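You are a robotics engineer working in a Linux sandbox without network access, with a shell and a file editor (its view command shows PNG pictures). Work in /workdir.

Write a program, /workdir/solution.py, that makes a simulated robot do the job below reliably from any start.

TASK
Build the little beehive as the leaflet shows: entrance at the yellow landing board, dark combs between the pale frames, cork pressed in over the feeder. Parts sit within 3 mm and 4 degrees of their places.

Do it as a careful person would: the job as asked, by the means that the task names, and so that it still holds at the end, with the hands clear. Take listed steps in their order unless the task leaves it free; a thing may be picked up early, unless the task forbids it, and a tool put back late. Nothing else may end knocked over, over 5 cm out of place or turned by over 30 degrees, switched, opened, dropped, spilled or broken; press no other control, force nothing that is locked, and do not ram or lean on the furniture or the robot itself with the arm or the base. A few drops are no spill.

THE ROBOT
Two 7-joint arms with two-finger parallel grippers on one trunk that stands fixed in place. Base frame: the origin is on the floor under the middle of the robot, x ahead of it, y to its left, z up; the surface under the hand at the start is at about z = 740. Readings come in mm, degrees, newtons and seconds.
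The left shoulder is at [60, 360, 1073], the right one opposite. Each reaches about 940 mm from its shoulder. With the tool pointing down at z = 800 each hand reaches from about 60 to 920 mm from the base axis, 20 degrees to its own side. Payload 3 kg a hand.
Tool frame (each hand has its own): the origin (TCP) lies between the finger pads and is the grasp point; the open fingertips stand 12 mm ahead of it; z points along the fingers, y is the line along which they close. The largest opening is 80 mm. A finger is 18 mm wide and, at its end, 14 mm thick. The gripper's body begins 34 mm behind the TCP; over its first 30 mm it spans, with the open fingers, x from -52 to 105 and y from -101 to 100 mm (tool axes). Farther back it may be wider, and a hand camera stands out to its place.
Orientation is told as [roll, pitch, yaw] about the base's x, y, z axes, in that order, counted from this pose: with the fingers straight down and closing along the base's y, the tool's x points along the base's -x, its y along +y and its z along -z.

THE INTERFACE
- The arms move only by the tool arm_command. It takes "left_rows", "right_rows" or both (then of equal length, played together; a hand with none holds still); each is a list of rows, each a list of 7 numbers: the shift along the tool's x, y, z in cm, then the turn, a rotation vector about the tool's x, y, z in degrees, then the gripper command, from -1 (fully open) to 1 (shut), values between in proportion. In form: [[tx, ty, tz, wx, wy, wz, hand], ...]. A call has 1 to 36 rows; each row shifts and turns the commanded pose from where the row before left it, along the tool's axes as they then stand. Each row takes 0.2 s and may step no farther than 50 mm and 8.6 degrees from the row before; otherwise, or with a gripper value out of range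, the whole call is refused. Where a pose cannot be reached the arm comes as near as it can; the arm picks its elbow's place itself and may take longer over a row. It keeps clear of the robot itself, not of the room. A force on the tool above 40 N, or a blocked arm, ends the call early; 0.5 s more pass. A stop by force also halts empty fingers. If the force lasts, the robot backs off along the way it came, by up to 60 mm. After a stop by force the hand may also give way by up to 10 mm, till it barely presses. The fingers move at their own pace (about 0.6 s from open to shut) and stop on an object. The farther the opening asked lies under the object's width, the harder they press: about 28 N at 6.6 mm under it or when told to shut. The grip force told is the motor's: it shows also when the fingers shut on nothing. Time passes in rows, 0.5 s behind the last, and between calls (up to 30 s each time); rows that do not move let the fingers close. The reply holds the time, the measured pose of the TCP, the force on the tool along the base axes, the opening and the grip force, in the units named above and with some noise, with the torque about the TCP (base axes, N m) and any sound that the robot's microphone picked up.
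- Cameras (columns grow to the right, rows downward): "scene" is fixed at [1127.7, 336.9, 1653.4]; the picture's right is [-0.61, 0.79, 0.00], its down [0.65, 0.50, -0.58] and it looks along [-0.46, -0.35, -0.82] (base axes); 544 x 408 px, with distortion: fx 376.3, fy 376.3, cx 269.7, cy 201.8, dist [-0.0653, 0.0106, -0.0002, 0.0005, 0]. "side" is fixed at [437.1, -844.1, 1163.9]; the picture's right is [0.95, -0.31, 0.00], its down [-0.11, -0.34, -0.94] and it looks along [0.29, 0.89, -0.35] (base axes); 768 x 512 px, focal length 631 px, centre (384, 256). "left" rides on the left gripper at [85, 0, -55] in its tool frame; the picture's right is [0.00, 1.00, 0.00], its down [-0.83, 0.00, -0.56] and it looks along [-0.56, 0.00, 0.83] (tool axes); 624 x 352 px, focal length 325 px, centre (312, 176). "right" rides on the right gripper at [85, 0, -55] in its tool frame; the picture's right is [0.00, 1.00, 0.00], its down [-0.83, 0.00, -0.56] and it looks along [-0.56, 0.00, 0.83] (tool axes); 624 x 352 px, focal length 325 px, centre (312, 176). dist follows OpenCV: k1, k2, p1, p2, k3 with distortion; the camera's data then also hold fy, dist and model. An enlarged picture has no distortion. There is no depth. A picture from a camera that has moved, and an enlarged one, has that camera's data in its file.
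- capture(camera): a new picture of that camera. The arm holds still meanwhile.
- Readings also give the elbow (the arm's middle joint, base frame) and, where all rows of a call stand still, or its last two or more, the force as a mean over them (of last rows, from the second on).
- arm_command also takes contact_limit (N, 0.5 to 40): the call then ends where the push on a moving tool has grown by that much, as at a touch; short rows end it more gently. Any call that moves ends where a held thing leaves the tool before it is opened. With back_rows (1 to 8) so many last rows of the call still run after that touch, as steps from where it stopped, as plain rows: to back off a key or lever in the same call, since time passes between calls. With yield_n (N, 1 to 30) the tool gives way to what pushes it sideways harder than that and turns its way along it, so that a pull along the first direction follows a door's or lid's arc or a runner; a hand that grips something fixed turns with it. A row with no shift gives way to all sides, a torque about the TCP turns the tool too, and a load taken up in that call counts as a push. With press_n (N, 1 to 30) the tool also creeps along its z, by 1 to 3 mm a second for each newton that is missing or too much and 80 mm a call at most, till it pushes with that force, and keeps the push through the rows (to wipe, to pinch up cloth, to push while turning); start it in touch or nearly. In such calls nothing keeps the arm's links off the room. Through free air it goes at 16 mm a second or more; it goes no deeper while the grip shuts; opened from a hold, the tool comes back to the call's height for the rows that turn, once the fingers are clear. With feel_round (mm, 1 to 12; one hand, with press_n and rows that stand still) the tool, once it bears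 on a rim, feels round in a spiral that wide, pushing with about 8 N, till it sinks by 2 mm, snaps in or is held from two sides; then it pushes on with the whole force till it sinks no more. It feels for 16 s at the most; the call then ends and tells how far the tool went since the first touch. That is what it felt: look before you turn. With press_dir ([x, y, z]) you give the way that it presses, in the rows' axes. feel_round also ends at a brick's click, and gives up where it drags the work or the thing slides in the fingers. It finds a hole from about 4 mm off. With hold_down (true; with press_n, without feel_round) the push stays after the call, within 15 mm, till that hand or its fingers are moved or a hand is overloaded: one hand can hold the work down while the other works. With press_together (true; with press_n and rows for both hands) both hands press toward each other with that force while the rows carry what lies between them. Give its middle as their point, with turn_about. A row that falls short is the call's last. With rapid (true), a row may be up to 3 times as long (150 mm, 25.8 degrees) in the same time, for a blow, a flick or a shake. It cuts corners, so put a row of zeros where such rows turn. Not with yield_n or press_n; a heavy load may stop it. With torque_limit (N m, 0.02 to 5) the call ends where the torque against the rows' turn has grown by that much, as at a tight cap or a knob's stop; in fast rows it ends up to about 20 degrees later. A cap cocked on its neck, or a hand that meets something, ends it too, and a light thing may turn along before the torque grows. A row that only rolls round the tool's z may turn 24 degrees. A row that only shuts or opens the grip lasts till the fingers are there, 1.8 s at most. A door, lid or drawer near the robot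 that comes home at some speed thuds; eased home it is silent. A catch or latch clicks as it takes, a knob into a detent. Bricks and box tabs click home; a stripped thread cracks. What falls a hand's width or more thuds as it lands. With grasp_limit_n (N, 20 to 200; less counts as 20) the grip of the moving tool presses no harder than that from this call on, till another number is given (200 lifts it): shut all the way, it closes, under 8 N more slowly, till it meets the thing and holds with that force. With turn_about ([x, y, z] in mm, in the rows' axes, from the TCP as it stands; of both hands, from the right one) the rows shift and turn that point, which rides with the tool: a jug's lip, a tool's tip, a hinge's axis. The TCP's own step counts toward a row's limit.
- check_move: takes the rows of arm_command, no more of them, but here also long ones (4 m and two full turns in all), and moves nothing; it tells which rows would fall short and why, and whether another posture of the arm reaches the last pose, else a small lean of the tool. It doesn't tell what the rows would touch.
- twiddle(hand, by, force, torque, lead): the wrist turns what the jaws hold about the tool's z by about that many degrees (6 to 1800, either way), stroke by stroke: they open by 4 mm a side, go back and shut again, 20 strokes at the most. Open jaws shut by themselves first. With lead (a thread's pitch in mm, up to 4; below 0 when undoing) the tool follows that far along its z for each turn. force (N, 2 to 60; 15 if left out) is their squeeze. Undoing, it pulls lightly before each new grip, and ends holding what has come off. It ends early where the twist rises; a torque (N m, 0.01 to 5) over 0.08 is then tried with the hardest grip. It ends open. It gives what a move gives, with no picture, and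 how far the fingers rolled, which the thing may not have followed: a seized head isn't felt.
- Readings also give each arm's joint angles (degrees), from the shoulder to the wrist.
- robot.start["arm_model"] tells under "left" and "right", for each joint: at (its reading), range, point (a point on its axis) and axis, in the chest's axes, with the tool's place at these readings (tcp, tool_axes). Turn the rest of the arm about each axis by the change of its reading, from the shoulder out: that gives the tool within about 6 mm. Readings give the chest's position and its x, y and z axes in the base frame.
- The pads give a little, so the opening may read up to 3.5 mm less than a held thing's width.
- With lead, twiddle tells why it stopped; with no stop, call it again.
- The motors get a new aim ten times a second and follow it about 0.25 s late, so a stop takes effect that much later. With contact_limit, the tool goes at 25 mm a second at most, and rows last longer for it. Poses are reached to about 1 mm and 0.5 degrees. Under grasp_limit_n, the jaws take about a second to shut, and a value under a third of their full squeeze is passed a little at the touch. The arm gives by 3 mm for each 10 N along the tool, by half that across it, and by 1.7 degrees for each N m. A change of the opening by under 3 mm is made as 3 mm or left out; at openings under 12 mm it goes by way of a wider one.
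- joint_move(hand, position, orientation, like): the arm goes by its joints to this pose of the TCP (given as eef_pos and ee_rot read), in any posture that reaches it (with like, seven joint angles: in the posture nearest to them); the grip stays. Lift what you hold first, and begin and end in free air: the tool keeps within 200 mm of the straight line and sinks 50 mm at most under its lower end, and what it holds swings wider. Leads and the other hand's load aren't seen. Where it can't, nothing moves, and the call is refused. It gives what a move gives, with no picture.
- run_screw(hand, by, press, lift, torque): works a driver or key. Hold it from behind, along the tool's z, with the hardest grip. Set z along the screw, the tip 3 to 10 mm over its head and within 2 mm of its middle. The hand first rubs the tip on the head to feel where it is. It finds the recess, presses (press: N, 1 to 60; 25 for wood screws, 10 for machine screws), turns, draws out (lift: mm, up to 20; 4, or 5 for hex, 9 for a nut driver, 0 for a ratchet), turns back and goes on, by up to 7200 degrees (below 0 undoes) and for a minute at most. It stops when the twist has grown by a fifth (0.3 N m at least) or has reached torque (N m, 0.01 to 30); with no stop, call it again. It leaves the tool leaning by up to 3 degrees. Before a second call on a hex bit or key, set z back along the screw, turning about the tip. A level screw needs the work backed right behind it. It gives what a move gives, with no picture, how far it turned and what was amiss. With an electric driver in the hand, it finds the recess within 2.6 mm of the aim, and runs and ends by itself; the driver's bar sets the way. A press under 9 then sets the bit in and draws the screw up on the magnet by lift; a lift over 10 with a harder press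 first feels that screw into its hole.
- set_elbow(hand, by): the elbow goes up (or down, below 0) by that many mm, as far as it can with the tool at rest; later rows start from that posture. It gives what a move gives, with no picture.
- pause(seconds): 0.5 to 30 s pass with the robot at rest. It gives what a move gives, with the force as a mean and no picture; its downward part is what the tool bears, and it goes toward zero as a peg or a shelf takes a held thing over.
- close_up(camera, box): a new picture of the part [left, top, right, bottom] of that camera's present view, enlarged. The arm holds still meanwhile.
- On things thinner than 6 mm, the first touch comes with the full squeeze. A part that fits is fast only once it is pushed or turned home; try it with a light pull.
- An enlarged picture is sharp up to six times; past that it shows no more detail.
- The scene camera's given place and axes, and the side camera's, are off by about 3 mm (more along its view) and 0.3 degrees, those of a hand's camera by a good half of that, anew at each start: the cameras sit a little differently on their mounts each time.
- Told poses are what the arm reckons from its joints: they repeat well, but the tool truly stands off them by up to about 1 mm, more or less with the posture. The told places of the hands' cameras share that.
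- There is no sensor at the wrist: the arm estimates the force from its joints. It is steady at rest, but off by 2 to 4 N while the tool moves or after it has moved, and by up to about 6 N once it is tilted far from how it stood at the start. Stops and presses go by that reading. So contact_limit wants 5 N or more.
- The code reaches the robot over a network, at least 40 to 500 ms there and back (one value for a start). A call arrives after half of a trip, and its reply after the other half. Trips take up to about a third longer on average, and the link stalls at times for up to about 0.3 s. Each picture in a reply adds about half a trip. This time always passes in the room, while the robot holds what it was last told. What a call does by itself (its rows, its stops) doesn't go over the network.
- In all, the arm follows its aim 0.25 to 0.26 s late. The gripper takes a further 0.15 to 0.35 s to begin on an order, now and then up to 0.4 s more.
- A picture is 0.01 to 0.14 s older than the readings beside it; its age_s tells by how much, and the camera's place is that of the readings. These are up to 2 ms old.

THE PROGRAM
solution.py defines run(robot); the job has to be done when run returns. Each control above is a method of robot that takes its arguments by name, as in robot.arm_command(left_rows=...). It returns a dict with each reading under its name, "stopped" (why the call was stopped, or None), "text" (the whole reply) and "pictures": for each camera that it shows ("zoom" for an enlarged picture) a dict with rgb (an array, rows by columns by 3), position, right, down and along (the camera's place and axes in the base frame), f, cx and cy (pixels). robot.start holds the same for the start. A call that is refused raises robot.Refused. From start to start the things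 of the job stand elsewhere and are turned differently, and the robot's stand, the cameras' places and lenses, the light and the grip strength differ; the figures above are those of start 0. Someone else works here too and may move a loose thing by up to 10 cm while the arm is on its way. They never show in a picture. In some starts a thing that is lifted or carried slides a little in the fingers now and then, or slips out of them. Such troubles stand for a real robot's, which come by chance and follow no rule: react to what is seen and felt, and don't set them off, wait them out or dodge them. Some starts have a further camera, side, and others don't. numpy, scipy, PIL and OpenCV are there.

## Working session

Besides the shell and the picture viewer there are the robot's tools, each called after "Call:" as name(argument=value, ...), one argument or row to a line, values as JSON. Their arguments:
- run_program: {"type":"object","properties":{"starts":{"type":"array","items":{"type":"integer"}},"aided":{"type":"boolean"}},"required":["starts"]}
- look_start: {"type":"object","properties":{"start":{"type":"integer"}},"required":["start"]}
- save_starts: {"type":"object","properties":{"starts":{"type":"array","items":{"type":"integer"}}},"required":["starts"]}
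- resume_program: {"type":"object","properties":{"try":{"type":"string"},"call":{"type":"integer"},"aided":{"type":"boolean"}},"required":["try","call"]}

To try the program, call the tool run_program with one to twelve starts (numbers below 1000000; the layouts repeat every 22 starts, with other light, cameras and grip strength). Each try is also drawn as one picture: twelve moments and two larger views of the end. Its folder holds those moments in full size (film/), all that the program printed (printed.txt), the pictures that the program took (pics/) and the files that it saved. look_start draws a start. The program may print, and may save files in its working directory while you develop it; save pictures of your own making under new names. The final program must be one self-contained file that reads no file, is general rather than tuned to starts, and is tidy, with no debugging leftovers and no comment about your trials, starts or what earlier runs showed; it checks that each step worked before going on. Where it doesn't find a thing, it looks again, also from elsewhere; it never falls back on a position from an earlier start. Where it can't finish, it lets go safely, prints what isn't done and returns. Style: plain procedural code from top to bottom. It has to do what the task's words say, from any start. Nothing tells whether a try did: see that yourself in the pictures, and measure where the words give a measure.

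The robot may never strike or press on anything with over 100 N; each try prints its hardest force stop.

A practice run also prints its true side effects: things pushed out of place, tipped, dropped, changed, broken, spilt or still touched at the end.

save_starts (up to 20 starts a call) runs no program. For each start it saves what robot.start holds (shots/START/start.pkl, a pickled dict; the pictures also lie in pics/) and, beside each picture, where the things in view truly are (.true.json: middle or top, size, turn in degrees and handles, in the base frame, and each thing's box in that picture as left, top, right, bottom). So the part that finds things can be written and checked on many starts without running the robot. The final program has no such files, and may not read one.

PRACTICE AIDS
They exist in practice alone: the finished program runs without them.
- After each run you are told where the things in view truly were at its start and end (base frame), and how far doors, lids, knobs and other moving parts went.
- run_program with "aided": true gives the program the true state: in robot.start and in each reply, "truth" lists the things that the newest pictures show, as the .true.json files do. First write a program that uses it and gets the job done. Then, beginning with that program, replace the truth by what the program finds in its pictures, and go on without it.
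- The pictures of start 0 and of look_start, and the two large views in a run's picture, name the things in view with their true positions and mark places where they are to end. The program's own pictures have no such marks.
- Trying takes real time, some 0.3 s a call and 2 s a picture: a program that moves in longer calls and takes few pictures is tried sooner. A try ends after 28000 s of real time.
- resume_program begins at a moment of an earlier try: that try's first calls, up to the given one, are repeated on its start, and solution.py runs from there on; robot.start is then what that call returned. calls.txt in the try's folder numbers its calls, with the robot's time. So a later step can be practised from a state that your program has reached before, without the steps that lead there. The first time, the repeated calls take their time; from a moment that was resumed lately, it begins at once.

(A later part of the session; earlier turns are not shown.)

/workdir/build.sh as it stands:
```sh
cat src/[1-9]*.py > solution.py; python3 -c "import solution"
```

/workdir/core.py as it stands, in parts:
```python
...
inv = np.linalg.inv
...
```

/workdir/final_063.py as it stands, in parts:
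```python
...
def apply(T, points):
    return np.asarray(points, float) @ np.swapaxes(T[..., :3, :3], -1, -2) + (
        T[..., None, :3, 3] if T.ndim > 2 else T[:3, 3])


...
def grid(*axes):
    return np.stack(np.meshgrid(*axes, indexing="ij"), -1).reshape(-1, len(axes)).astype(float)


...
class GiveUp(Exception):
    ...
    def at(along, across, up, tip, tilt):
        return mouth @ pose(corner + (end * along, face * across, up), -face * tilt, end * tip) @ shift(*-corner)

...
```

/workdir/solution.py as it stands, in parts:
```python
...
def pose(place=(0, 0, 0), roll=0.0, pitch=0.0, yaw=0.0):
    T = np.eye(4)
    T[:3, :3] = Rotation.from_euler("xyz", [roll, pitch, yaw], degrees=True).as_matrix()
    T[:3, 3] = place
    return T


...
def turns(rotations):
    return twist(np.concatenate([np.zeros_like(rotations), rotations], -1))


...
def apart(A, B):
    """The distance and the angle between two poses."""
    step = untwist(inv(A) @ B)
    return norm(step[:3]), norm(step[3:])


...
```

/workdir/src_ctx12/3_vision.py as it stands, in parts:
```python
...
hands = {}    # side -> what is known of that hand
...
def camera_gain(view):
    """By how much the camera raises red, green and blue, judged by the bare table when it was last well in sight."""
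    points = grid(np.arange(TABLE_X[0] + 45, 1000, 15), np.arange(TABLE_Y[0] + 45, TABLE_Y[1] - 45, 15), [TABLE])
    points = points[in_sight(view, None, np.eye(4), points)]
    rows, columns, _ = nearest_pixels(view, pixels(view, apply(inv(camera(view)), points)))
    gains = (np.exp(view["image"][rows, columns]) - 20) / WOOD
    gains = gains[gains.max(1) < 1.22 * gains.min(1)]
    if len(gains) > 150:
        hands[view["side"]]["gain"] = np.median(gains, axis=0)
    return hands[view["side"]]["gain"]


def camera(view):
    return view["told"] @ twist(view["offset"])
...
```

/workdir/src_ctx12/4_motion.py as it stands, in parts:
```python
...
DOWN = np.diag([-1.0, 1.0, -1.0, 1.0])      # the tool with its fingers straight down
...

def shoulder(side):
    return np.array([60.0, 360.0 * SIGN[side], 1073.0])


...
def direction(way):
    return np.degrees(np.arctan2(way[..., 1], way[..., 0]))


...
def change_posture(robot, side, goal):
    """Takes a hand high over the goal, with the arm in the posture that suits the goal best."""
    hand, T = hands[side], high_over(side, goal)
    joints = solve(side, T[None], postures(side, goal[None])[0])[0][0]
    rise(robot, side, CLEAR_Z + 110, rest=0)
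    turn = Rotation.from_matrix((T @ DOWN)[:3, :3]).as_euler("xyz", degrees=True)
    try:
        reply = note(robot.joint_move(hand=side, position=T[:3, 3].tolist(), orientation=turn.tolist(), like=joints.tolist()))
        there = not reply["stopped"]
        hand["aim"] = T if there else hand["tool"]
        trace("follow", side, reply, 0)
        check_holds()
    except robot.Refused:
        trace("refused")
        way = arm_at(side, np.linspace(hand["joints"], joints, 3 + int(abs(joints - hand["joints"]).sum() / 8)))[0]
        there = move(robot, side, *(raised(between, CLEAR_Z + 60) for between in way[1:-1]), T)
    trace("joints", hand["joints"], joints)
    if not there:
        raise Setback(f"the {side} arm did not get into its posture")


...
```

View /workdir/v/a.png

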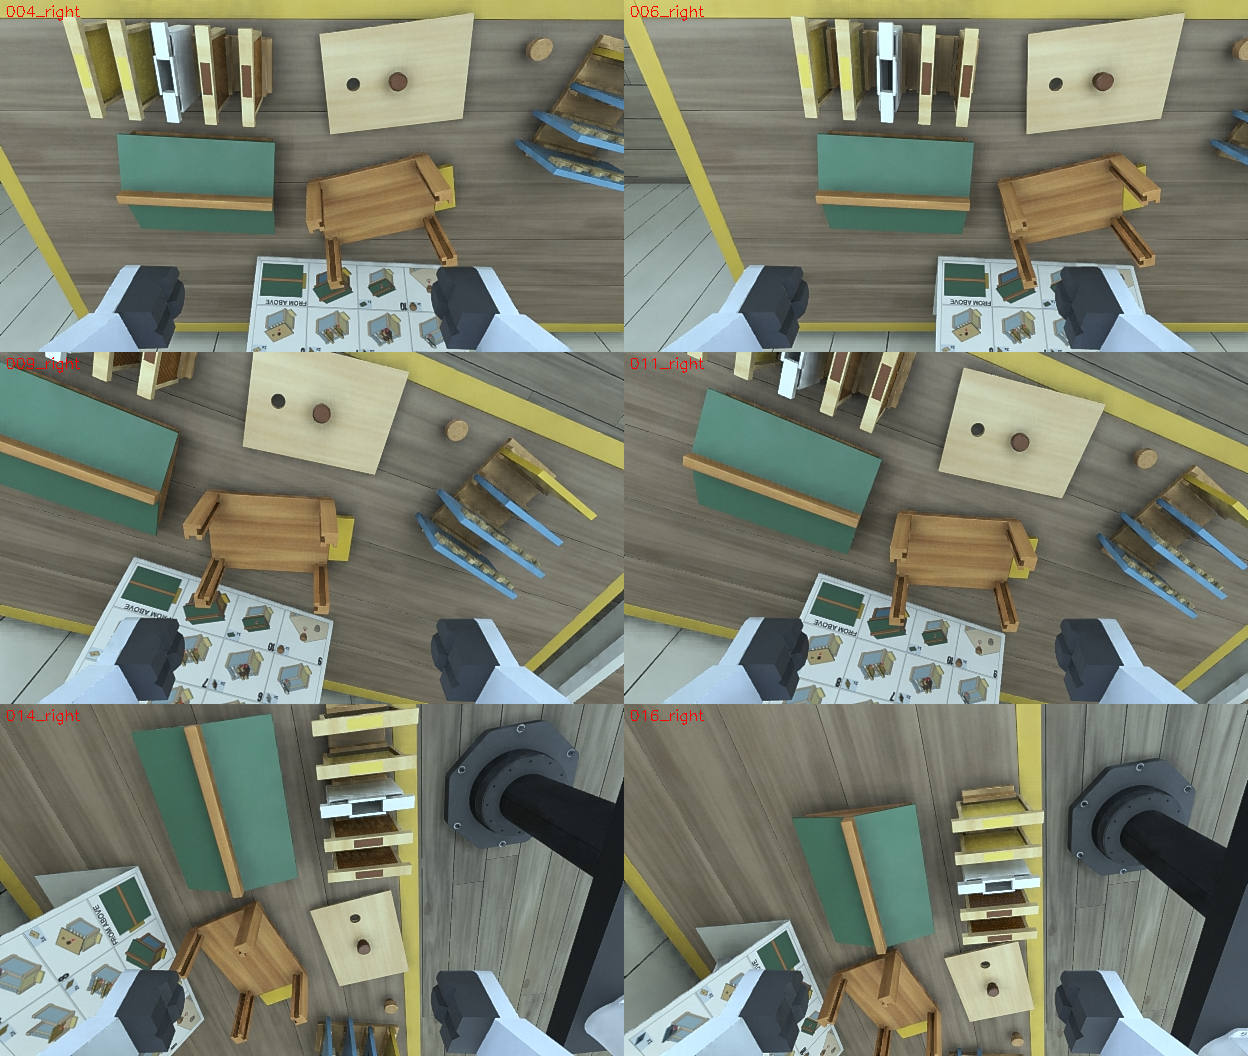

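View /workdir/v/b.png

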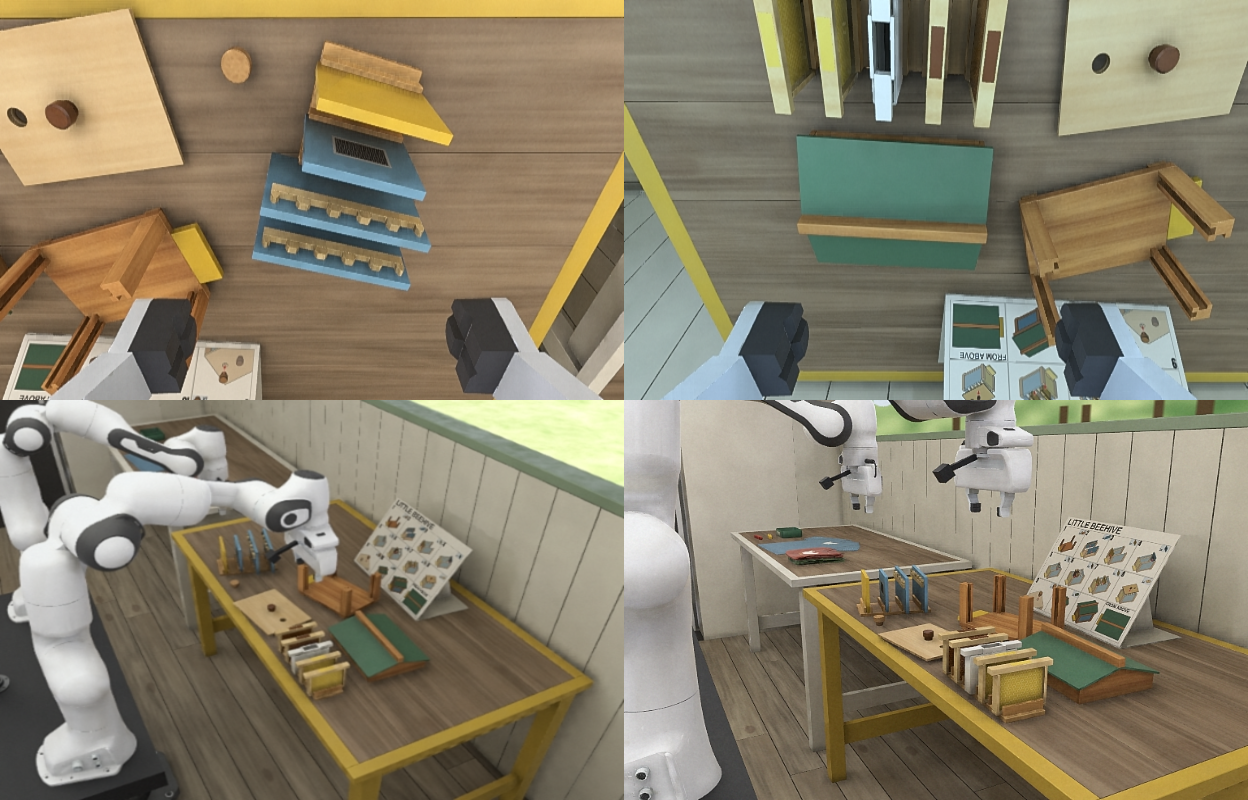

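```bash
cd /workdir && cat tsurvey.py; cat truthlib.py; cat > gains.py <<'EOF'
import sys, glob, json, cv2, numpy as np
import final_063 as S
def load(f):
    p = json.load(open(f[:-4] + ".json")); p["rgb"] = cv2.imread(f)[..., ::-1]; return p
rows = []
for run in sorted(glob.glob("runs/0[4-9]*_start*")):
    for side in ("left", "right"):
        fs = sorted(glob.glob(f"{run}/pics/*_{side}.png"))
        if len(fs) < 3: continue
        out = []
        for f in fs[:3]:
            p = load(f)
            told = np.eye(4); told[:3, :3] = np.c_[p["right"], p["down"], p["along"]]; told[:3, 3] = p["position"]
            pts = S.grid(np.arange(575, 1000, 15), np.arange(-655, 655, 15), [740])
            c = S.apply(np.linalg.inv(told), pts); at = (np.array([p["cx"], p["cy"]]) + p["f"] * c[:, :2] / c[:, 2:]).astype(int)
            ok = (at[:, 0] > 3) & (at[:, 0] < 620) & (at[:, 1] > 3) & (at[:, 1] < 260) & (c[:, 2] > 0)
            g = cv2.GaussianBlur(p["rgb"].astype(np.float32), (0, 0), 0.7)[at[ok, 1], at[ok, 0]] / S.WOOD
            m = np.median(g, 0)
            out.append((m.round(2), round(float(m.max() / m.min()), 2), round(float(np.mean(g.max(1) < 1.22 * g.min(1))), 2)))
        rows.append((out[1][1], run, side, out))
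for r in sorted(rows, key=lambda r: -r[0])[:14]: print(r[1][5:], r[2], *r[3])
print(len(rows), np.percentile([r[0] for r in rows], [10, 50, 90]))
b = np.array([r[3][1][0][1] for r in rows]); print(np.percentile(b, [0, 10, 50, 90, 100]))
EOF
python3 gains.py
```

```text
import sys,pickle,glob,collections,numpy as np,cv2,time
import solution as S, views, truthlib as TL
S.trace=lambda *a:None
runs=sys.argv[1:] or [r.split('/')[1] for r in sorted(glob.glob('runs/026_*'))]
for run in runs:
    st=int(run.split('start')[1]); TP=TL.true_places(st)
    V=views.load(run,S); ks=sorted(V)[:4]
    for h in S.hands.values(): h['mount']=np.zeros(6)
    S.places.clear(); line=''; t=time.time()
    for kk in (ks[:2],ks[2:]):
        vs=[V[k]() for k in kk]
        for n in (["roof"]+S.FRAMES if vs[0]['side']=='right' else ["cover","floor"]+S.WALLS+["cork"]):
            T,m=S.search(n,vs,S.doubt_of(n))
            if m>.5: S.places[n]=T
            if T is None: line+=f' {n[:4]}:none'; continue
            d,a=min((np.linalg.norm((T-U)[:2,3]),abs(S.wrap(S.heading(T)-S.heading(U)))) for o,U in TP.items() if S.kind(o)==S.kind(n))
            if n=='cork': a=0
            if S.kind(n) not in('long wall','floor','cover'): a=min(a,180-a)
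            line+=f' {n[:4]}:{m:.2f}'+(f'!!({d:.0f},{a:.0f})' if d>8 or a>3 else '')
    print(run[9:],line,round(time.time()-t),flush=True)
import json,glob,numpy as np,solution as S
TN={'hive floor':'floor','inner cover':'cover','hive roof':'roof','comb frame':'comb','foundation frame':'pale frame','frame feeder':'feeder'}
def things(start):
    out={}
    for f in glob.glob(f'shots/{start%22}/pics/*.true.json'):
        for t in json.load(open(f))['things']: out[(t['name'],*t['centre'])]=t
    return list(out.values())
def true_places(start):
    P={};cnt={}
    for t in things(start):
        k=TN.get(t['name'],t['name'])
        if k=='slotted stand': k='wall stand' if t['size'][0]>100 else 'frame stand'
        if k not in S.SHAPES: continue
        T=S.pose(t['centre'],yaw=t['yaw'])@S.shift(*-S.SHAPES[k]['bounds'].mean(0))
        T[2,3]=740+S.WAITING.get(k,0)
        if k in('long wall','comb','pale frame'): cnt[k]=cnt.get(k,0)+1; k=f'{k} {cnt[k]}'
        P[k]=T
    return P
063_start107 right (array([0.91, 1.08, 1.15]), 1.26, 0.13) (array([0.9 , 1.07, 1.18]), 1.3, 0.13) (array([0.93, 1.1 , 1.21]), 1.3, 0.12)
044_start75 right (array([0.98, 0.98, 1.  ]), 1.02, 0.85) (array([0.88, 1.07, 1.09]), 1.24, 0.67) (array([0.98, 1.04, 1.1 ]), 1.12, 0.67)
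048_start93 right (array([1.24, 1.21, 1.1 ]), 1.13, 0.61) (array([1.1 , 1.05, 0.95]), 1.16, 0.63) (array([1.12, 1.06, 0.96]), 1.16, 0.64)
049_start93 right (array([1.24, 1.21, 1.1 ]), 1.13, 0.61) (array([1.1 , 1.05, 0.95]), 1.16, 0.63) (array([1.12, 1.06, 0.96]), 1.17, 0.64)
044_start75 left (array([1.03, 0.97, 0.9 ]), 1.15, 0.62) (array([0.86, 0.84, 0.76]), 1.14, 0.59) (array([0.96, 1.1 , 1.03]), 1.14, 0.59)
045_start66 right (array([1.14, 1.02, 0.97]), 1.17, 0.71) (array([0.9 , 0.86, 0.79]), 1.13, 0.34) (array([1.11, 1.07, 1.  ]), 1.12, 0.41)
063_start108 right (array([0.92, 1.  , 1.05]), 1.15, 0.71) (array([0.87, 0.95, 0.98]), 1.12, 0.63) (array([0.87, 0.94, 0.96]), 1.1, 0.67)
048_start93 left (array([1.35, 1.3 , 1.23]), 1.11, 0.67) (array([1.32, 1.29, 1.2 ]), 1.1, 0.65) (array([1.36, 1.32, 1.23]), 1.1, 0.7)
049_start93 left (array([1.35, 1.3 , 1.23]), 1.11, 0.67) (array([1.31, 1.29, 1.2 ]), 1.1, 0.65) (array([1.36, 1.31, 1.23]), 1.1, 0.71)
048_start86 right (array([1.13, 1.1 , 1.05]), 1.07, 0.56) (array([1.07, 1.03, 0.98]), 1.09, 0.61) (array([1.08, 1.03, 0.98]), 1.11, 0.63)
047_start76 left (array([1.  , 0.97, 0.93]), 1.07, 0.72) (array([0.92, 0.92, 0.86]), 1.08, 0.65) (array([1.05, 1.04, 0.98]), 1.07, 0.7)
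047_start82 left (array([0.96, 0.95, 0.9 ]), 1.07, 0.7) (array([0.95, 0.95, 0.88]), 1.08, 0.63) (array([1.07, 1.05, 0.99]), 1.08, 0.69)
048_start86 left (array([1.07, 1.02, 0.96]), 1.12, 0.66) (array([0.97, 0.95, 0.89]), 1.08, 0.63) (array([1.01, 0.97, 0.93]), 1.09, 0.69)
048_start96 right (array([0.96, 0.95, 0.91]), 1.06, 0.63) (array([0.93, 0.92, 0.86]), 1.08, 0.6) (array([1.01, 1.  , 0.93]), 1.08, 0.64)
86 [1.02  1.05  1.095]
[0.74  0.895 1.02  1.175 1.71 ]
```

```bash
cd /workdir && python3 - <<'EOF'
def sub(path, a, b):
    s = open(path).read()
    assert s.count(a) == 1, (path, a, s.count(a))
    open(path, "w").write(s.replace(a, b))
sub("src/3_vision.py", '''    gains = gains[gains.max(1) < 1.22 * gains.min(1)]
    if len(gains) > 150:
        hands[view["side"]]["gain"] = np.median(gains, axis=0)
''', '''    if len(gains) > 150:
        casts = gains / np.median(gains, axis=0)
        gains = gains[casts.max(1) < 1.15 * casts.min(1)]
    if len(gains) > max(150, 0.3 * len(points)):
        hands[view["side"]]["gain"] = np.median(gains, axis=0)
''')
import scipy, inspect
from scipy.spatial.transform import Rotation
print(scipy.__version__, Rotation.as_euler.__doc__[:300], 'suppress_warnings' in Rotation.as_euler.__doc__)
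EOF
cat views.py; ls shots | wc -l; ls shots/3 shots/3/pics; du -sh shots/3; df -h /workdir | tail -1
```

```text
1.16.1 Rotation.as_euler(self, seq, degrees=False)

Represent as Euler angles.

Any orientation can be expressed as a composition of 3 elementary
rotations. Once the axis sequence has been chosen, Euler angles define
the angle of rotation around each respective axis [1]_.

The algorithm from [2]_ has been  False
"""views_of(run): all hand views of a run with the final calibrations (by replay of solution_main)."""
import sys,pickle,glob,cv2,numpy as np,re
def load(run,S):
    start,log=pickle.load(open(f'runs/{run}/replies.pkl','rb'))
    pics=[f for f in sorted(glob.glob(f'runs/{run}/pics/*.png'),key=lambda f:int(f.split('/')[-1].split('_')[0])) if not f.split('/')[-1].startswith('000')]
    mounts={}
    for l in open(f'runs/{run}/printed.txt'):
        m=re.match(r'#\d+ calibrate (\w+) \w+ \[[^]]*\] \[([^]]*)\]',l)
        if m: mounts[m[1]]=np.array(m[2].split(),float)
    out={};p=0; S.hands.clear()
    for s in('left','right'): S.hands[s]={'mount':mounts.get(s,np.zeros(6)),'holds':None,'gain':np.ones(3)}
    state=dict(start)
    for k,(n,r) in enumerate(log):
        state={**state,**r}
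        for cam,pic in r['pictures'].items():
            f=pics[p];p+=1
            def make(r=state,pic=pic,f=f,cam=cam):
                S.note(r); pic['rgb']=cv2.imread(f)[...,::-1]
                side=cam if cam!='zoom' else min(S.hands,key=lambda s:np.linalg.norm(S.hands[s]['tool'][:3,3]-pic['position']))
                v=S.view_of(pic,side); v['rgb']=pic['rgb']; return v
            out[k+1]=make
    return out
40
shots/3:
pics
start.pkl

shots/3/pics:
000_left.json
000_left.png
000_left.true.json
000_right.json
000_right.png
000_right.true.json
000_scene.json
000_scene.png
000_scene.true.json
000_side.json
000_side.png
000_side.true.json
4.6M	shots/3
/dev/vda        252G  4.2G   77G   6% /
```

Call:
save_starts(
  starts=[2000,2001,2002,2003,2004,2005,2006,2007,2008,2009,2010,2011,2012,2013,2014,2015,2016,2017,2018,2019],
)

```text
shots/2000: start.pkl, pics/000_scene.true.json, pics/000_right.true.json, pics/000_left.true.json, pics/000_side.true.json
shots/2001: start.pkl, pics/000_scene.true.json, pics/000_right.true.json, pics/000_left.true.json, pics/000_side.true.json
shots/2002: start.pkl, pics/000_scene.true.json, pics/000_right.true.json, pics/000_left.true.json, pics/000_side.true.json
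shots/2003: start.pkl, pics/000_scene.true.json, pics/000_right.true.json, pics/000_left.true.json, pics/000_side.true.json
shots/2004: start.pkl, pics/000_scene.true.json, pics/000_right.true.json, pics/000_left.true.json, pics/000_side.true.json
shots/2005: start.pkl, pics/000_scene.true.json, pics/000_right.true.json, pics/000_left.true.json, pics/000_side.true.json
shots/2006: start.pkl, pics/000_scene.true.json, pics/000_right.true.json, pics/000_left.true.json, pics/000_side.true.json
shots/2007: start.pkl, pics/000_scene.true.json, pics/000_right.true.json, pics/000_left.true.json, pics/000_side.true.json
shots/2008: start.pkl, pics/000_scene.true.json, pics/000_right.true.json, pics/000_left.true.json, pics/000_side.true.json
shots/2009: start.pkl, pics/000_scene.true.json, pics/000_right.true.json, pics/000_left.true.json, pics/000_side.true.json
shots/2010: start.pkl, pics/000_scene.true.json, pics/000_right.true.json, pics/000_left.true.json, pics/000_side.true.json
shots/2011: start.pkl, pics/000_scene.true.json, pics/000_right.true.json, pics/000_left.true.json, pics/000_side.true.json
shots/2012: start.pkl, pics/000_scene.true.json, pics/000_right.true.json, pics/000_left.true.json, pics/000_side.true.json
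shots/2013: start.pkl, pics/000_scene.true.json, pics/000_right.true.json, pics/000_left.true.json, pics/000_side.true.json
shots/2014: start.pkl, pics/000_scene.true.json, pics/000_right.true.json, pics/000_left.true.json, pics/000_side.true.json
shots/2015: start.pkl, pics/000_scene.true.json, pics/000_right.true.json, pics/000_left.true.json, pics/000_side.true.json
shots/2016: start.pkl, pics/000_scene.true.json, pics/000_right.true.json, pics/000_left.true.json, pics/000_side.true.json
shots/2017: start.pkl, pics/000_scene.true.json, pics/000_right.true.json, pics/000_left.true.json, pics/000_side.true.json
shots/2018: start.pkl, pics/000_scene.true.json, pics/000_right.true.json, pics/000_left.true.json, pics/000_side.true.json
shots/2019: start.pkl, pics/000_scene.true.json, pics/000_right.true.json, pics/000_left.true.json, pics/000_side.true.json
```

Call:
save_starts(
  starts=[2020,2021,2022,2023,2024,2025,2026,2027,2028,2029,2030,2031,2032,2033,2034,2035,2036,2037,2038,2039],
)

```text
shots/2020: start.pkl, pics/000_scene.true.json, pics/000_right.true.json, pics/000_left.true.json, pics/000_side.true.json
shots/2021: start.pkl, pics/000_scene.true.json, pics/000_right.true.json, pics/000_left.true.json, pics/000_side.true.json
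shots/2022: start.pkl, pics/000_scene.true.json, pics/000_right.true.json, pics/000_left.true.json, pics/000_side.true.json
shots/2023: start.pkl, pics/000_scene.true.json, pics/000_right.true.json, pics/000_left.true.json, pics/000_side.true.json
shots/2024: start.pkl, pics/000_scene.true.json, pics/000_right.true.json, pics/000_left.true.json, pics/000_side.true.json
shots/2025: start.pkl, pics/000_scene.true.json, pics/000_right.true.json, pics/000_left.true.json, pics/000_side.true.json
shots/2026: start.pkl, pics/000_scene.true.json, pics/000_right.true.json, pics/000_left.true.json, pics/000_side.true.json
shots/2027: start.pkl, pics/000_scene.true.json, pics/000_right.true.json, pics/000_left.true.json, pics/000_side.true.json
shots/2028: start.pkl, pics/000_scene.true.json, pics/000_right.true.json, pics/000_left.true.json, pics/000_side.true.json
shots/2029: start.pkl, pics/000_scene.true.json, pics/000_right.true.json, pics/000_left.true.json, pics/000_side.true.json
shots/2030: start.pkl, pics/000_scene.true.json, pics/000_right.true.json, pics/000_left.true.json, pics/000_side.true.json
shots/2031: start.pkl, pics/000_scene.true.json, pics/000_right.true.json, pics/000_left.true.json, pics/000_side.true.json
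shots/2032: start.pkl, pics/000_scene.true.json, pics/000_right.true.json, pics/000_left.true.json, pics/000_side.true.json
shots/2033: start.pkl, pics/000_scene.true.json, pics/000_right.true.json, pics/000_left.true.json, pics/000_side.true.json
shots/2034: start.pkl, pics/000_scene.true.json, pics/000_right.true.json, pics/000_left.true.json, pics/000_side.true.json
shots/2035: start.pkl, pics/000_scene.true.json, pics/000_right.true.json, pics/000_left.true.json, pics/000_side.true.json
shots/2036: start.pkl, pics/000_scene.true.json, pics/000_right.true.json, pics/000_left.true.json, pics/000_side.true.json
shots/2037: start.pkl, pics/000_scene.true.json, pics/000_right.true.json, pics/000_left.true.json, pics/000_side.true.json
shots/2038: start.pkl, pics/000_scene.true.json, pics/000_right.true.json, pics/000_left.true.json, pics/000_side.true.json
shots/2039: start.pkl, pics/000_scene.true.json, pics/000_right.true.json, pics/000_left.true.json, pics/000_side.true.json
```

Call:
save_starts(
  starts=[2040,2041,2042,2043,2044,2045,2046,2047,2048,2049,2050,2051,2052,2053,2054,2055,2056,2057,2058,2059],
)

```text
shots/2040: start.pkl, pics/000_scene.true.json, pics/000_right.true.json, pics/000_left.true.json, pics/000_side.true.json
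shots/2041: start.pkl, pics/000_scene.true.json, pics/000_right.true.json, pics/000_left.true.json, pics/000_side.true.json
shots/2042: start.pkl, pics/000_scene.true.json, pics/000_right.true.json, pics/000_left.true.json, pics/000_side.true.json
shots/2043: start.pkl, pics/000_scene.true.json, pics/000_right.true.json, pics/000_left.true.json, pics/000_side.true.json
shots/2044: start.pkl, pics/000_scene.true.json, pics/000_right.true.json, pics/000_left.true.json, pics/000_side.true.json
shots/2045: start.pkl, pics/000_scene.true.json, pics/000_right.true.json, pics/000_left.true.json, pics/000_side.true.json
shots/2046: start.pkl, pics/000_scene.true.json, pics/000_right.true.json, pics/000_left.true.json, pics/000_side.true.json
shots/2047: start.pkl, pics/000_scene.true.json, pics/000_right.true.json, pics/000_left.true.json, pics/000_side.true.json
shots/2048: start.pkl, pics/000_scene.true.json, pics/000_right.true.json, pics/000_left.true.json, pics/000_side.true.json
shots/2049: start.pkl, pics/000_scene.true.json, pics/000_right.true.json, pics/000_left.true.json, pics/000_side.true.json
shots/2050: start.pkl, pics/000_scene.true.json, pics/000_right.true.json, pics/000_left.true.json, pics/000_side.true.json
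shots/2051: start.pkl, pics/000_scene.true.json, pics/000_right.true.json, pics/000_left.true.json, pics/000_side.true.json
shots/2052: start.pkl, pics/000_scene.true.json, pics/000_right.true.json, pics/000_left.true.json, pics/000_side.true.json
shots/2053: start.pkl, pics/000_scene.true.json, pics/000_right.true.json, pics/000_left.true.json, pics/000_side.true.json
shots/2054: start.pkl, pics/000_scene.true.json, pics/000_right.true.json, pics/000_left.true.json, pics/000_side.true.json
shots/2055: start.pkl, pics/000_scene.true.json, pics/000_right.true.json, pics/000_left.true.json, pics/000_side.true.json
shots/2056: start.pkl, pics/000_scene.true.json, pics/000_right.true.json, pics/000_left.true.json, pics/000_side.true.json
shots/2057: start.pkl, pics/000_scene.true.json, pics/000_right.true.json, pics/000_left.true.json, pics/000_side.true.json
shots/2058: start.pkl, pics/000_scene.true.json, pics/000_right.true.json, pics/000_left.true.json, pics/000_side.true.json
shots/2059: start.pkl, pics/000_scene.true.json, pics/000_right.true.json, pics/000_left.true.json, pics/000_side.true.json
```

Call:
save_starts(
  starts=[2060,2061,2062,2063,2064,2065,2066,2067,2068,2069,2070,2071,2072,2073,2074,2075,2076,2077,2078,2079],
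)

```text
shots/2060: start.pkl, pics/000_scene.true.json, pics/000_right.true.json, pics/000_left.true.json, pics/000_side.true.json
shots/2061: start.pkl, pics/000_scene.true.json, pics/000_right.true.json, pics/000_left.true.json, pics/000_side.true.json
shots/2062: start.pkl, pics/000_scene.true.json, pics/000_right.true.json, pics/000_left.true.json, pics/000_side.true.json
shots/2063: start.pkl, pics/000_scene.true.json, pics/000_right.true.json, pics/000_left.true.json, pics/000_side.true.json
shots/2064: start.pkl, pics/000_scene.true.json, pics/000_right.true.json, pics/000_left.true.json, pics/000_side.true.json
shots/2065: start.pkl, pics/000_scene.true.json, pics/000_right.true.json, pics/000_left.true.json, pics/000_side.true.json
shots/2066: start.pkl, pics/000_scene.true.json, pics/000_right.true.json, pics/000_left.true.json, pics/000_side.true.json
shots/2067: start.pkl, pics/000_scene.true.json, pics/000_right.true.json, pics/000_left.true.json, pics/000_side.true.json
shots/2068: start.pkl, pics/000_scene.true.json, pics/000_right.true.json, pics/000_left.true.json, pics/000_side.true.json
shots/2069: start.pkl, pics/000_scene.true.json, pics/000_right.true.json, pics/000_left.true.json, pics/000_side.true.json
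shots/2070: start.pkl, pics/000_scene.true.json, pics/000_right.true.json, pics/000_left.true.json, pics/000_side.true.json
shots/2071: start.pkl, pics/000_scene.true.json, pics/000_right.true.json, pics/000_left.true.json, pics/000_side.true.json
shots/2072: start.pkl, pics/000_scene.true.json, pics/000_right.true.json, pics/000_left.true.json, pics/000_side.true.json
shots/2073: start.pkl, pics/000_scene.true.json, pics/000_right.true.json, pics/000_left.true.json, pics/000_side.true.json
shots/2074: start.pkl, pics/000_scene.true.json, pics/000_right.true.json, pics/000_left.true.json, pics/000_side.true.json
shots/2075: start.pkl, pics/000_scene.true.json, pics/000_right.true.json, pics/000_left.true.json, pics/000_side.true.json
shots/2076: start.pkl, pics/000_scene.true.json, pics/000_right.true.json, pics/000_left.true.json, pics/000_side.true.json
shots/2077: start.pkl, pics/000_scene.true.json, pics/000_right.true.json, pics/000_left.true.json, pics/000_side.true.json
shots/2078: start.pkl, pics/000_scene.true.json, pics/000_right.true.json, pics/000_left.true.json, pics/000_side.true.json
shots/2079: start.pkl, pics/000_scene.true.json, pics/000_right.true.json, pics/000_left.true.json, pics/000_side.true.json
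```

Call:
save_starts(
  starts=[2080,2081,2082,2083,2084,2085,2086,2087,2088,2089,2090,2091,2092,2093,2094,2095,2096,2097,2098,2099],
)

```text
shots/2080: start.pkl, pics/000_scene.true.json, pics/000_right.true.json, pics/000_left.true.json, pics/000_side.true.json
shots/2081: start.pkl, pics/000_scene.true.json, pics/000_right.true.json, pics/000_left.true.json, pics/000_side.true.json
shots/2082: start.pkl, pics/000_scene.true.json, pics/000_right.true.json, pics/000_left.true.json, pics/000_side.true.json
shots/2083: start.pkl, pics/000_scene.true.json, pics/000_right.true.json, pics/000_left.true.json, pics/000_side.true.json
shots/2084: start.pkl, pics/000_scene.true.json, pics/000_right.true.json, pics/000_left.true.json, pics/000_side.true.json
shots/2085: start.pkl, pics/000_scene.true.json, pics/000_right.true.json, pics/000_left.true.json, pics/000_side.true.json
shots/2086: start.pkl, pics/000_scene.true.json, pics/000_right.true.json, pics/000_left.true.json, pics/000_side.true.json
shots/2087: start.pkl, pics/000_scene.true.json, pics/000_right.true.json, pics/000_left.true.json, pics/000_side.true.json
shots/2088: start.pkl, pics/000_scene.true.json, pics/000_right.true.json, pics/000_left.true.json, pics/000_side.true.json
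shots/2089: start.pkl, pics/000_scene.true.json, pics/000_right.true.json, pics/000_left.true.json, pics/000_side.true.json
shots/2090: start.pkl, pics/000_scene.true.json, pics/000_right.true.json, pics/000_left.true.json, pics/000_side.true.json
shots/2091: start.pkl, pics/000_scene.true.json, pics/000_right.true.json, pics/000_left.true.json, pics/000_side.true.json
shots/2092: start.pkl, pics/000_scene.true.json, pics/000_right.true.json, pics/000_left.true.json, pics/000_side.true.json
shots/2093: start.pkl, pics/000_scene.true.json, pics/000_right.true.json, pics/000_left.true.json, pics/000_side.true.json
shots/2094: start.pkl, pics/000_scene.true.json, pics/000_right.true.json, pics/000_left.true.json, pics/000_side.true.json
shots/2095: start.pkl, pics/000_scene.true.json, pics/000_right.true.json, pics/000_left.true.json, pics/000_side.true.json
shots/2096: start.pkl, pics/000_scene.true.json, pics/000_right.true.json, pics/000_left.true.json, pics/000_side.true.json
shots/2097: start.pkl, pics/000_scene.true.json, pics/000_right.true.json, pics/000_left.true.json, pics/000_side.true.json
shots/2098: start.pkl, pics/000_scene.true.json, pics/000_right.true.json, pics/000_left.true.json, pics/000_side.true.json
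shots/2099: start.pkl, pics/000_scene.true.json, pics/000_right.true.json, pics/000_left.true.json, pics/000_side.true.json
```

Call:
save_starts(
  starts=[2100,2101,2102,2103,2104,2105,2106,2107,2108,2109,2110,2111,2112,2113,2114,2115,2116,2117,2118,2119],
)

```text
shots/2100: start.pkl, pics/000_scene.true.json, pics/000_right.true.json, pics/000_left.true.json, pics/000_side.true.json
shots/2101: start.pkl, pics/000_scene.true.json, pics/000_right.true.json, pics/000_left.true.json, pics/000_side.true.json
shots/2102: start.pkl, pics/000_scene.true.json, pics/000_right.true.json, pics/000_left.true.json, pics/000_side.true.json
shots/2103: start.pkl, pics/000_scene.true.json, pics/000_right.true.json, pics/000_left.true.json, pics/000_side.true.json
shots/2104: start.pkl, pics/000_scene.true.json, pics/000_right.true.json, pics/000_left.true.json, pics/000_side.true.json
shots/2105: start.pkl, pics/000_scene.true.json, pics/000_right.true.json, pics/000_left.true.json, pics/000_side.true.json
shots/2106: start.pkl, pics/000_scene.true.json, pics/000_right.true.json, pics/000_left.true.json, pics/000_side.true.json
shots/2107: start.pkl, pics/000_scene.true.json, pics/000_right.true.json, pics/000_left.true.json, pics/000_side.true.json
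shots/2108: start.pkl, pics/000_scene.true.json, pics/000_right.true.json, pics/000_left.true.json, pics/000_side.true.json
shots/2109: start.pkl, pics/000_scene.true.json, pics/000_right.true.json, pics/000_left.true.json, pics/000_side.true.json
shots/2110: start.pkl, pics/000_scene.true.json, pics/000_right.true.json, pics/000_left.true.json, pics/000_side.true.json
shots/2111: start.pkl, pics/000_scene.true.json, pics/000_right.true.json, pics/000_left.true.json, pics/000_side.true.json
shots/2112: start.pkl, pics/000_scene.true.json, pics/000_right.true.json, pics/000_left.true.json, pics/000_side.true.json
shots/2113: start.pkl, pics/000_scene.true.json, pics/000_right.true.json, pics/000_left.true.json, pics/000_side.true.json
shots/2114: start.pkl, pics/000_scene.true.json, pics/000_right.true.json, pics/000_left.true.json, pics/000_side.true.json
shots/2115: start.pkl, pics/000_scene.true.json, pics/000_right.true.json, pics/000_left.true.json, pics/000_side.true.json
shots/2116: start.pkl, pics/000_scene.true.json, pics/000_right.true.json, pics/000_left.true.json, pics/000_side.true.json
shots/2117: start.pkl, pics/000_scene.true.json, pics/000_right.true.json, pics/000_left.true.json, pics/000_side.true.json
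shots/2118: start.pkl, pics/000_scene.true.json, pics/000_right.true.json, pics/000_left.true.json, pics/000_side.true.json
shots/2119: start.pkl, pics/000_scene.true.json, pics/000_right.true.json, pics/000_left.true.json, pics/000_side.true.json
```

Call:
save_starts(
  starts=[2120,2121,2122,2123,2124,2125,2126,2127,2128,2129,2130,2131,2132,2133,2134,2135,2136,2137,2138,2139],
)

```text
shots/2120: start.pkl, pics/000_scene.true.json, pics/000_right.true.json, pics/000_left.true.json, pics/000_side.true.json
shots/2121: start.pkl, pics/000_scene.true.json, pics/000_right.true.json, pics/000_left.true.json, pics/000_side.true.json
shots/2122: start.pkl, pics/000_scene.true.json, pics/000_right.true.json, pics/000_left.true.json, pics/000_side.true.json
shots/2123: start.pkl, pics/000_scene.true.json, pics/000_right.true.json, pics/000_left.true.json, pics/000_side.true.json
shots/2124: start.pkl, pics/000_scene.true.json, pics/000_right.true.json, pics/000_left.true.json, pics/000_side.true.json
shots/2125: start.pkl, pics/000_scene.true.json, pics/000_right.true.json, pics/000_left.true.json, pics/000_side.true.json
shots/2126: start.pkl, pics/000_scene.true.json, pics/000_right.true.json, pics/000_left.true.json, pics/000_side.true.json
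shots/2127: start.pkl, pics/000_scene.true.json, pics/000_right.true.json, pics/000_left.true.json, pics/000_side.true.json
shots/2128: start.pkl, pics/000_scene.true.json, pics/000_right.true.json, pics/000_left.true.json, pics/000_side.true.json
shots/2129: start.pkl, pics/000_scene.true.json, pics/000_right.true.json, pics/000_left.true.json, pics/000_side.true.json
shots/2130: start.pkl, pics/000_scene.true.json, pics/000_right.true.json, pics/000_left.true.json, pics/000_side.true.json
shots/2131: start.pkl, pics/000_scene.true.json, pics/000_right.true.json, pics/000_left.true.json, pics/000_side.true.json
shots/2132: start.pkl, pics/000_scene.true.json, pics/000_right.true.json, pics/000_left.true.json, pics/000_side.true.json
shots/2133: start.pkl, pics/000_scene.true.json, pics/000_right.true.json, pics/000_left.true.json, pics/000_side.true.json
shots/2134: start.pkl, pics/000_scene.true.json, pics/000_right.true.json, pics/000_left.true.json, pics/000_side.true.json
shots/2135: start.pkl, pics/000_scene.true.json, pics/000_right.true.json, pics/000_left.true.json, pics/000_side.true.json
shots/2136: start.pkl, pics/000_scene.true.json, pics/000_right.true.json, pics/000_left.true.json, pics/000_side.true.json
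shots/2137: start.pkl, pics/000_scene.true.json, pics/000_right.true.json, pics/000_left.true.json, pics/000_side.true.json
shots/2138: start.pkl, pics/000_scene.true.json, pics/000_right.true.json, pics/000_left.true.json, pics/000_side.true.json
shots/2139: start.pkl, pics/000_scene.true.json, pics/000_right.true.json, pics/000_left.true.json, pics/000_side.true.json
```

```bash
cd /workdir; cat > cams.py <<'EOF'
import sys, glob, json, cv2, numpy as np, pickle
import final_063 as S
def load(f):
    p = json.load(open(f[:-4] + ".json")); p["rgb"] = cv2.imread(f)[..., ::-1]; return p
rows = []
for d in sorted(glob.glob("shots/2???")) + ["runs/063_start107", "runs/048_start93"]:
    for side in ("left", "right"):
        p = load(f"{d}/pics/000_{side}.png")
        told = np.eye(4); told[:3, :3] = np.c_[p["right"], p["down"], p["along"]]; told[:3, 3] = p["position"]
        pts = S.grid(np.arange(575, 1000, 8), np.arange(-655, 655, 8), [740])
        c = S.apply(np.linalg.inv(told), pts); at = (np.array([p["cx"], p["cy"]]) + p["f"] * c[:, :2] / c[:, 2:]).astype(int)
        ok = (at[:, 0] > 3) & (at[:, 0] < 620) & (at[:, 1] > 3) & (at[:, 1] < 260) & (c[:, 2] > 0)
        im = p["rgb"].astype(np.float32)
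        g = cv2.GaussianBlur(im, (0, 0), 0.7)[at[ok, 1], at[ok, 0]] / S.WOOD
        m = np.median(g, 0)
        for _ in range(2):
            k = g / m; m = np.median(g[k.max(1) < 1.15 * k.min(1)], 0)
        lap = abs(im - cv2.GaussianBlur(im, (0, 0), 1))[..., 1]
        noise = np.median(lap)
        gr = lambda s: np.percentile(np.hypot(*np.gradient(cv2.GaussianBlur(im[..., 1], (0, 0), s))), 99.5)
        rows.append((d.split("/")[1][-4:] + side[0], m[1], m[0] / m[1], m[2] / m[1], noise, gr(0.5) / gr(3), np.mean(im.max(2) > 253), p["f"], float("dist" in p)))
names = [r[0] for r in rows]; A = np.array([r[1:] for r in rows])
for k, n in enumerate("bright r/g b/g noise sharp clipped f dist".split()):
    o = np.argsort(A[:, k])
    print(n, np.percentile(A[:, k], [5, 50, 95]).round(2), "LOW", [f"{names[i]} {A[i,k]:.2f}" for i in o[:4]], "HIGH", [f"{names[i]} {A[i,k]:.2f}" for i in o[::-1][:5]])
EOF
python3 cams.py
```

```text
bright [0.91 1.05 1.24] LOW ['2046r 0.68', '2056l 0.69', '2099l 0.84', '2060l 0.86'] HIGH ['2124l 1.42', '2018l 1.42', '2055l 1.30', 'rt93l 1.30', '2033l 1.29']
r/g [0.97 1.01 1.06] LOW ['t107r 0.86', '2075r 0.93', '2048l 0.94', '2124r 0.94'] HIGH ['2040r 1.12', '2062r 1.12', '2110l 1.10', '2132r 1.10', '2047l 1.08']
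b/g [0.97 1.   1.05] LOW ['2047l 0.92', '2040r 0.94', '2062r 0.94', '2115r 0.95'] HIGH ['t107r 1.12', '2075r 1.08', '2139l 1.07', '2045l 1.07', '2124r 1.07']
noise [0.72 1.04 1.63] LOW ['2099r 0.62', '2012l 0.64', '2056r 0.66', '2051l 0.67'] HIGH ['2044r 1.99', '2110r 1.86', '2013r 1.79', '2024l 1.79', '2002r 1.74']
sharp [2.61 3.28 4.16] LOW ['2138l 2.32', '2000l 2.34', '2041l 2.43', '2066l 2.43'] HIGH ['2072l 4.37', '2092r 4.27', '2112r 4.27', '2067r 4.27', '2078r 4.25']
clipped [0.   0.   0.04] LOW ['2000l 0.00', '2001l 0.00', '2003l 0.00', '2003r 0.00'] HIGH ['rt93l 0.15', '2018l 0.13', '2055l 0.13', '2132r 0.11', '2033l 0.06']
f [325.2 325.2 325.2] LOW ['2000l 325.20', '2000r 325.20', '2001l 325.20', '2001r 325.20'] HIGH ['rt93r 325.20', 'rt93l 325.20', 't107r 325.20', 't107l 325.20', '2139r 325.20']
dist [0. 0. 0.] LOW ['2000l 0.00', '2000r 0.00', '2001l 0.00', '2001r 0.00'] HIGH ['rt93r 0.00', 'rt93l 0.00', 't107r 0.00', 't107l 0.00', '2139r 0.00']
```

```bash
cd /workdir; sed -n '/^def camera_gain/,/^def camera(/p' src/3_vision.py; cmp solution.py final_063.py && echo same; python3 - <<'EOF'
import cv2, numpy as np
L=[('2046','right'),('2056','left'),('2124','left'),('2018','left'),('2040','right'),('2138','left')]
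ims=[]
for s,c in L:
    im=cv2.imread(f'/workdir/shots/{s}/pics/000_{c}.png'); cv2.putText(im,s+c,(5,16),0,0.5,(0,0,255),1); ims.append(im)
cv2.imwrite('/workdir/v/a.png',np.vstack([np.hstack(ims[k:k+2]) for k in (0,2,4)]))
EOF
```

```text
def camera_gain(view):
    """By how much the camera raises red, green and blue, judged by the bare table when it was last well in sight."""
    points = grid(np.arange(TABLE_X[0] + 45, 1000, 15), np.arange(TABLE_Y[0] + 45, TABLE_Y[1] - 45, 15), [TABLE])
    points = points[in_sight(view, None, np.eye(4), points)]
    rows, columns, _ = nearest_pixels(view, pixels(view, apply(inv(camera(view)), points)))
    gains = (np.exp(view["image"][rows, columns]) - 20) / WOOD
    if len(gains) > 150:
        casts = gains / np.median(gains, axis=0)
        gains = gains[casts.max(1) < 1.15 * casts.min(1)]
    if len(gains) > max(150, 0.3 * len(points)):
        hands[view["side"]]["gain"] = np.median(gains, axis=0)
    return hands[view["side"]]["gain"]


def camera(view):
same
```

View /workdir/v/a.png

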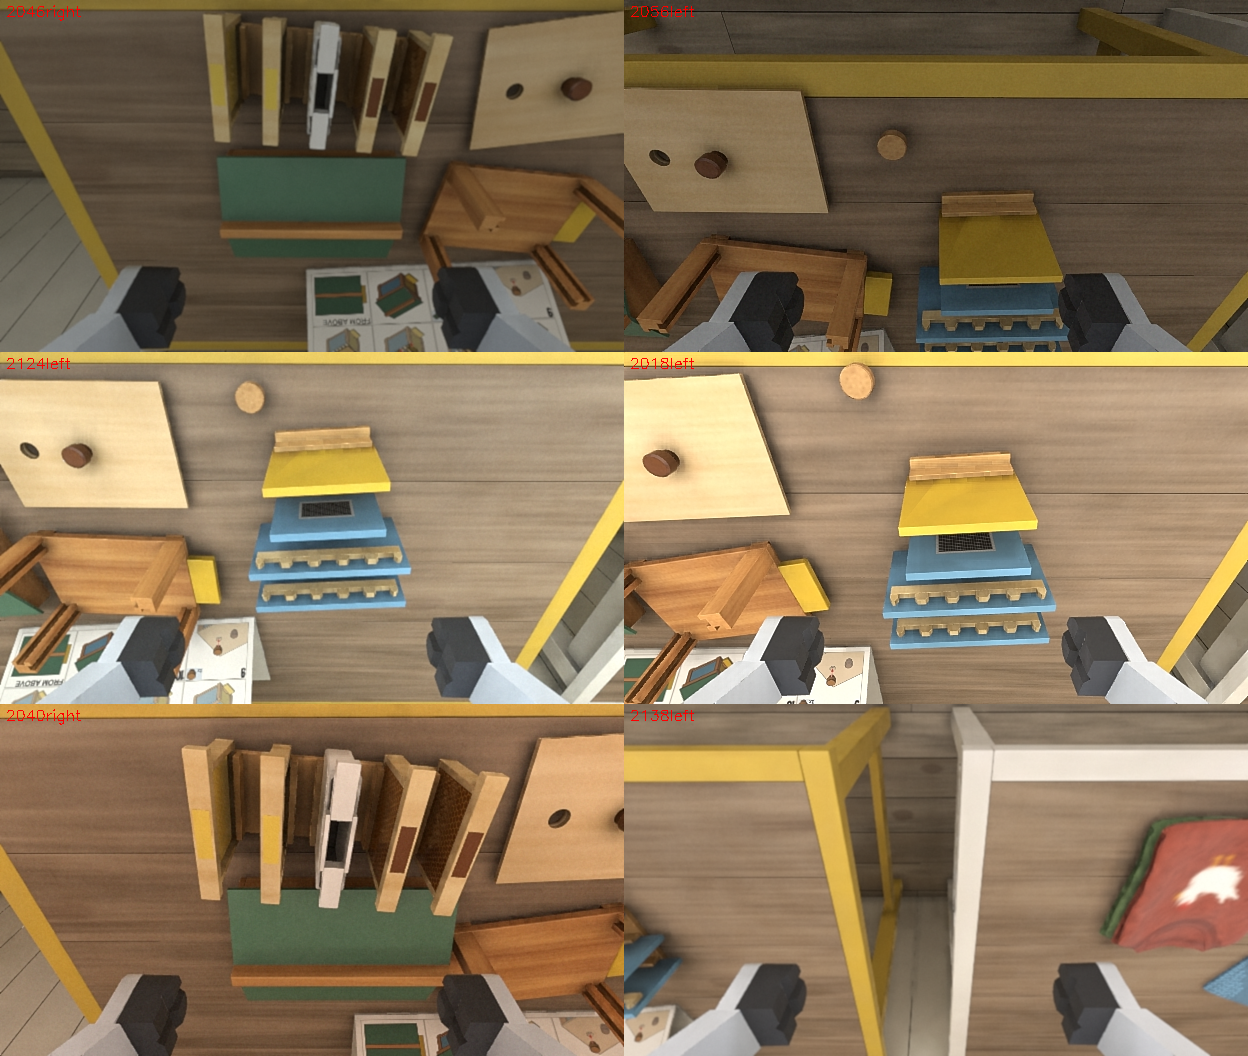

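```bash
cd /workdir && python3 - <<'EOF'
def sub(path, a, b):
    s = open(path).read()
    assert s.count(a) == 1, (path, a, s.count(a))
    open(path, "w").write(s.replace(a, b))
sub("src/4_motion.py", '''def shoulder(side):''', '''def orientation(T):
    """The roll, pitch and yaw by which the robot knows a tool pose."""
    yaw = direction((T @ DOWN)[:3, 0])
    rest = pose(yaw=-yaw) @ T @ DOWN
    return np.degrees(np.arctan2(-rest[[1, 2], [2, 0]], rest[[1, 0], [1, 0]])).tolist() + [float(yaw)]


def shoulder(side):''')
sub("src/4_motion.py", '''    turn = Rotation.from_matrix((T @ DOWN)[:3, :3]).as_euler("xyz", degrees=True)
''', '')
sub("src/4_motion.py", "orientation=turn.tolist()", "orientation=orientation(T)")
EOF
sh build.sh; python3 - <<'EOF'
import sys; sys.path.insert(0,'/workdir')
import solution as S, numpy as np
from scipy.spatial.transform import Rotation
w=0
for T in list(S.turns(Rotation.random(300,1).as_rotvec(degrees=True)))+[S.pose(roll=r,pitch=p,yaw=y)@S.DOWN for r in (0,30,90) for p in (90,-90,0) for y in (0,40,180)]:
    w=max(w,S.apart(T,S.pose((0,0,0),*S.orientation(T))@S.DOWN)[1])
print(w, S.orientation(S.pose(roll=3,pitch=-20,yaw=100)@S.DOWN))
EOF
```

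```text
4.447056502142316e-14 [3.0, -19.999999999999996, 100.0]
```

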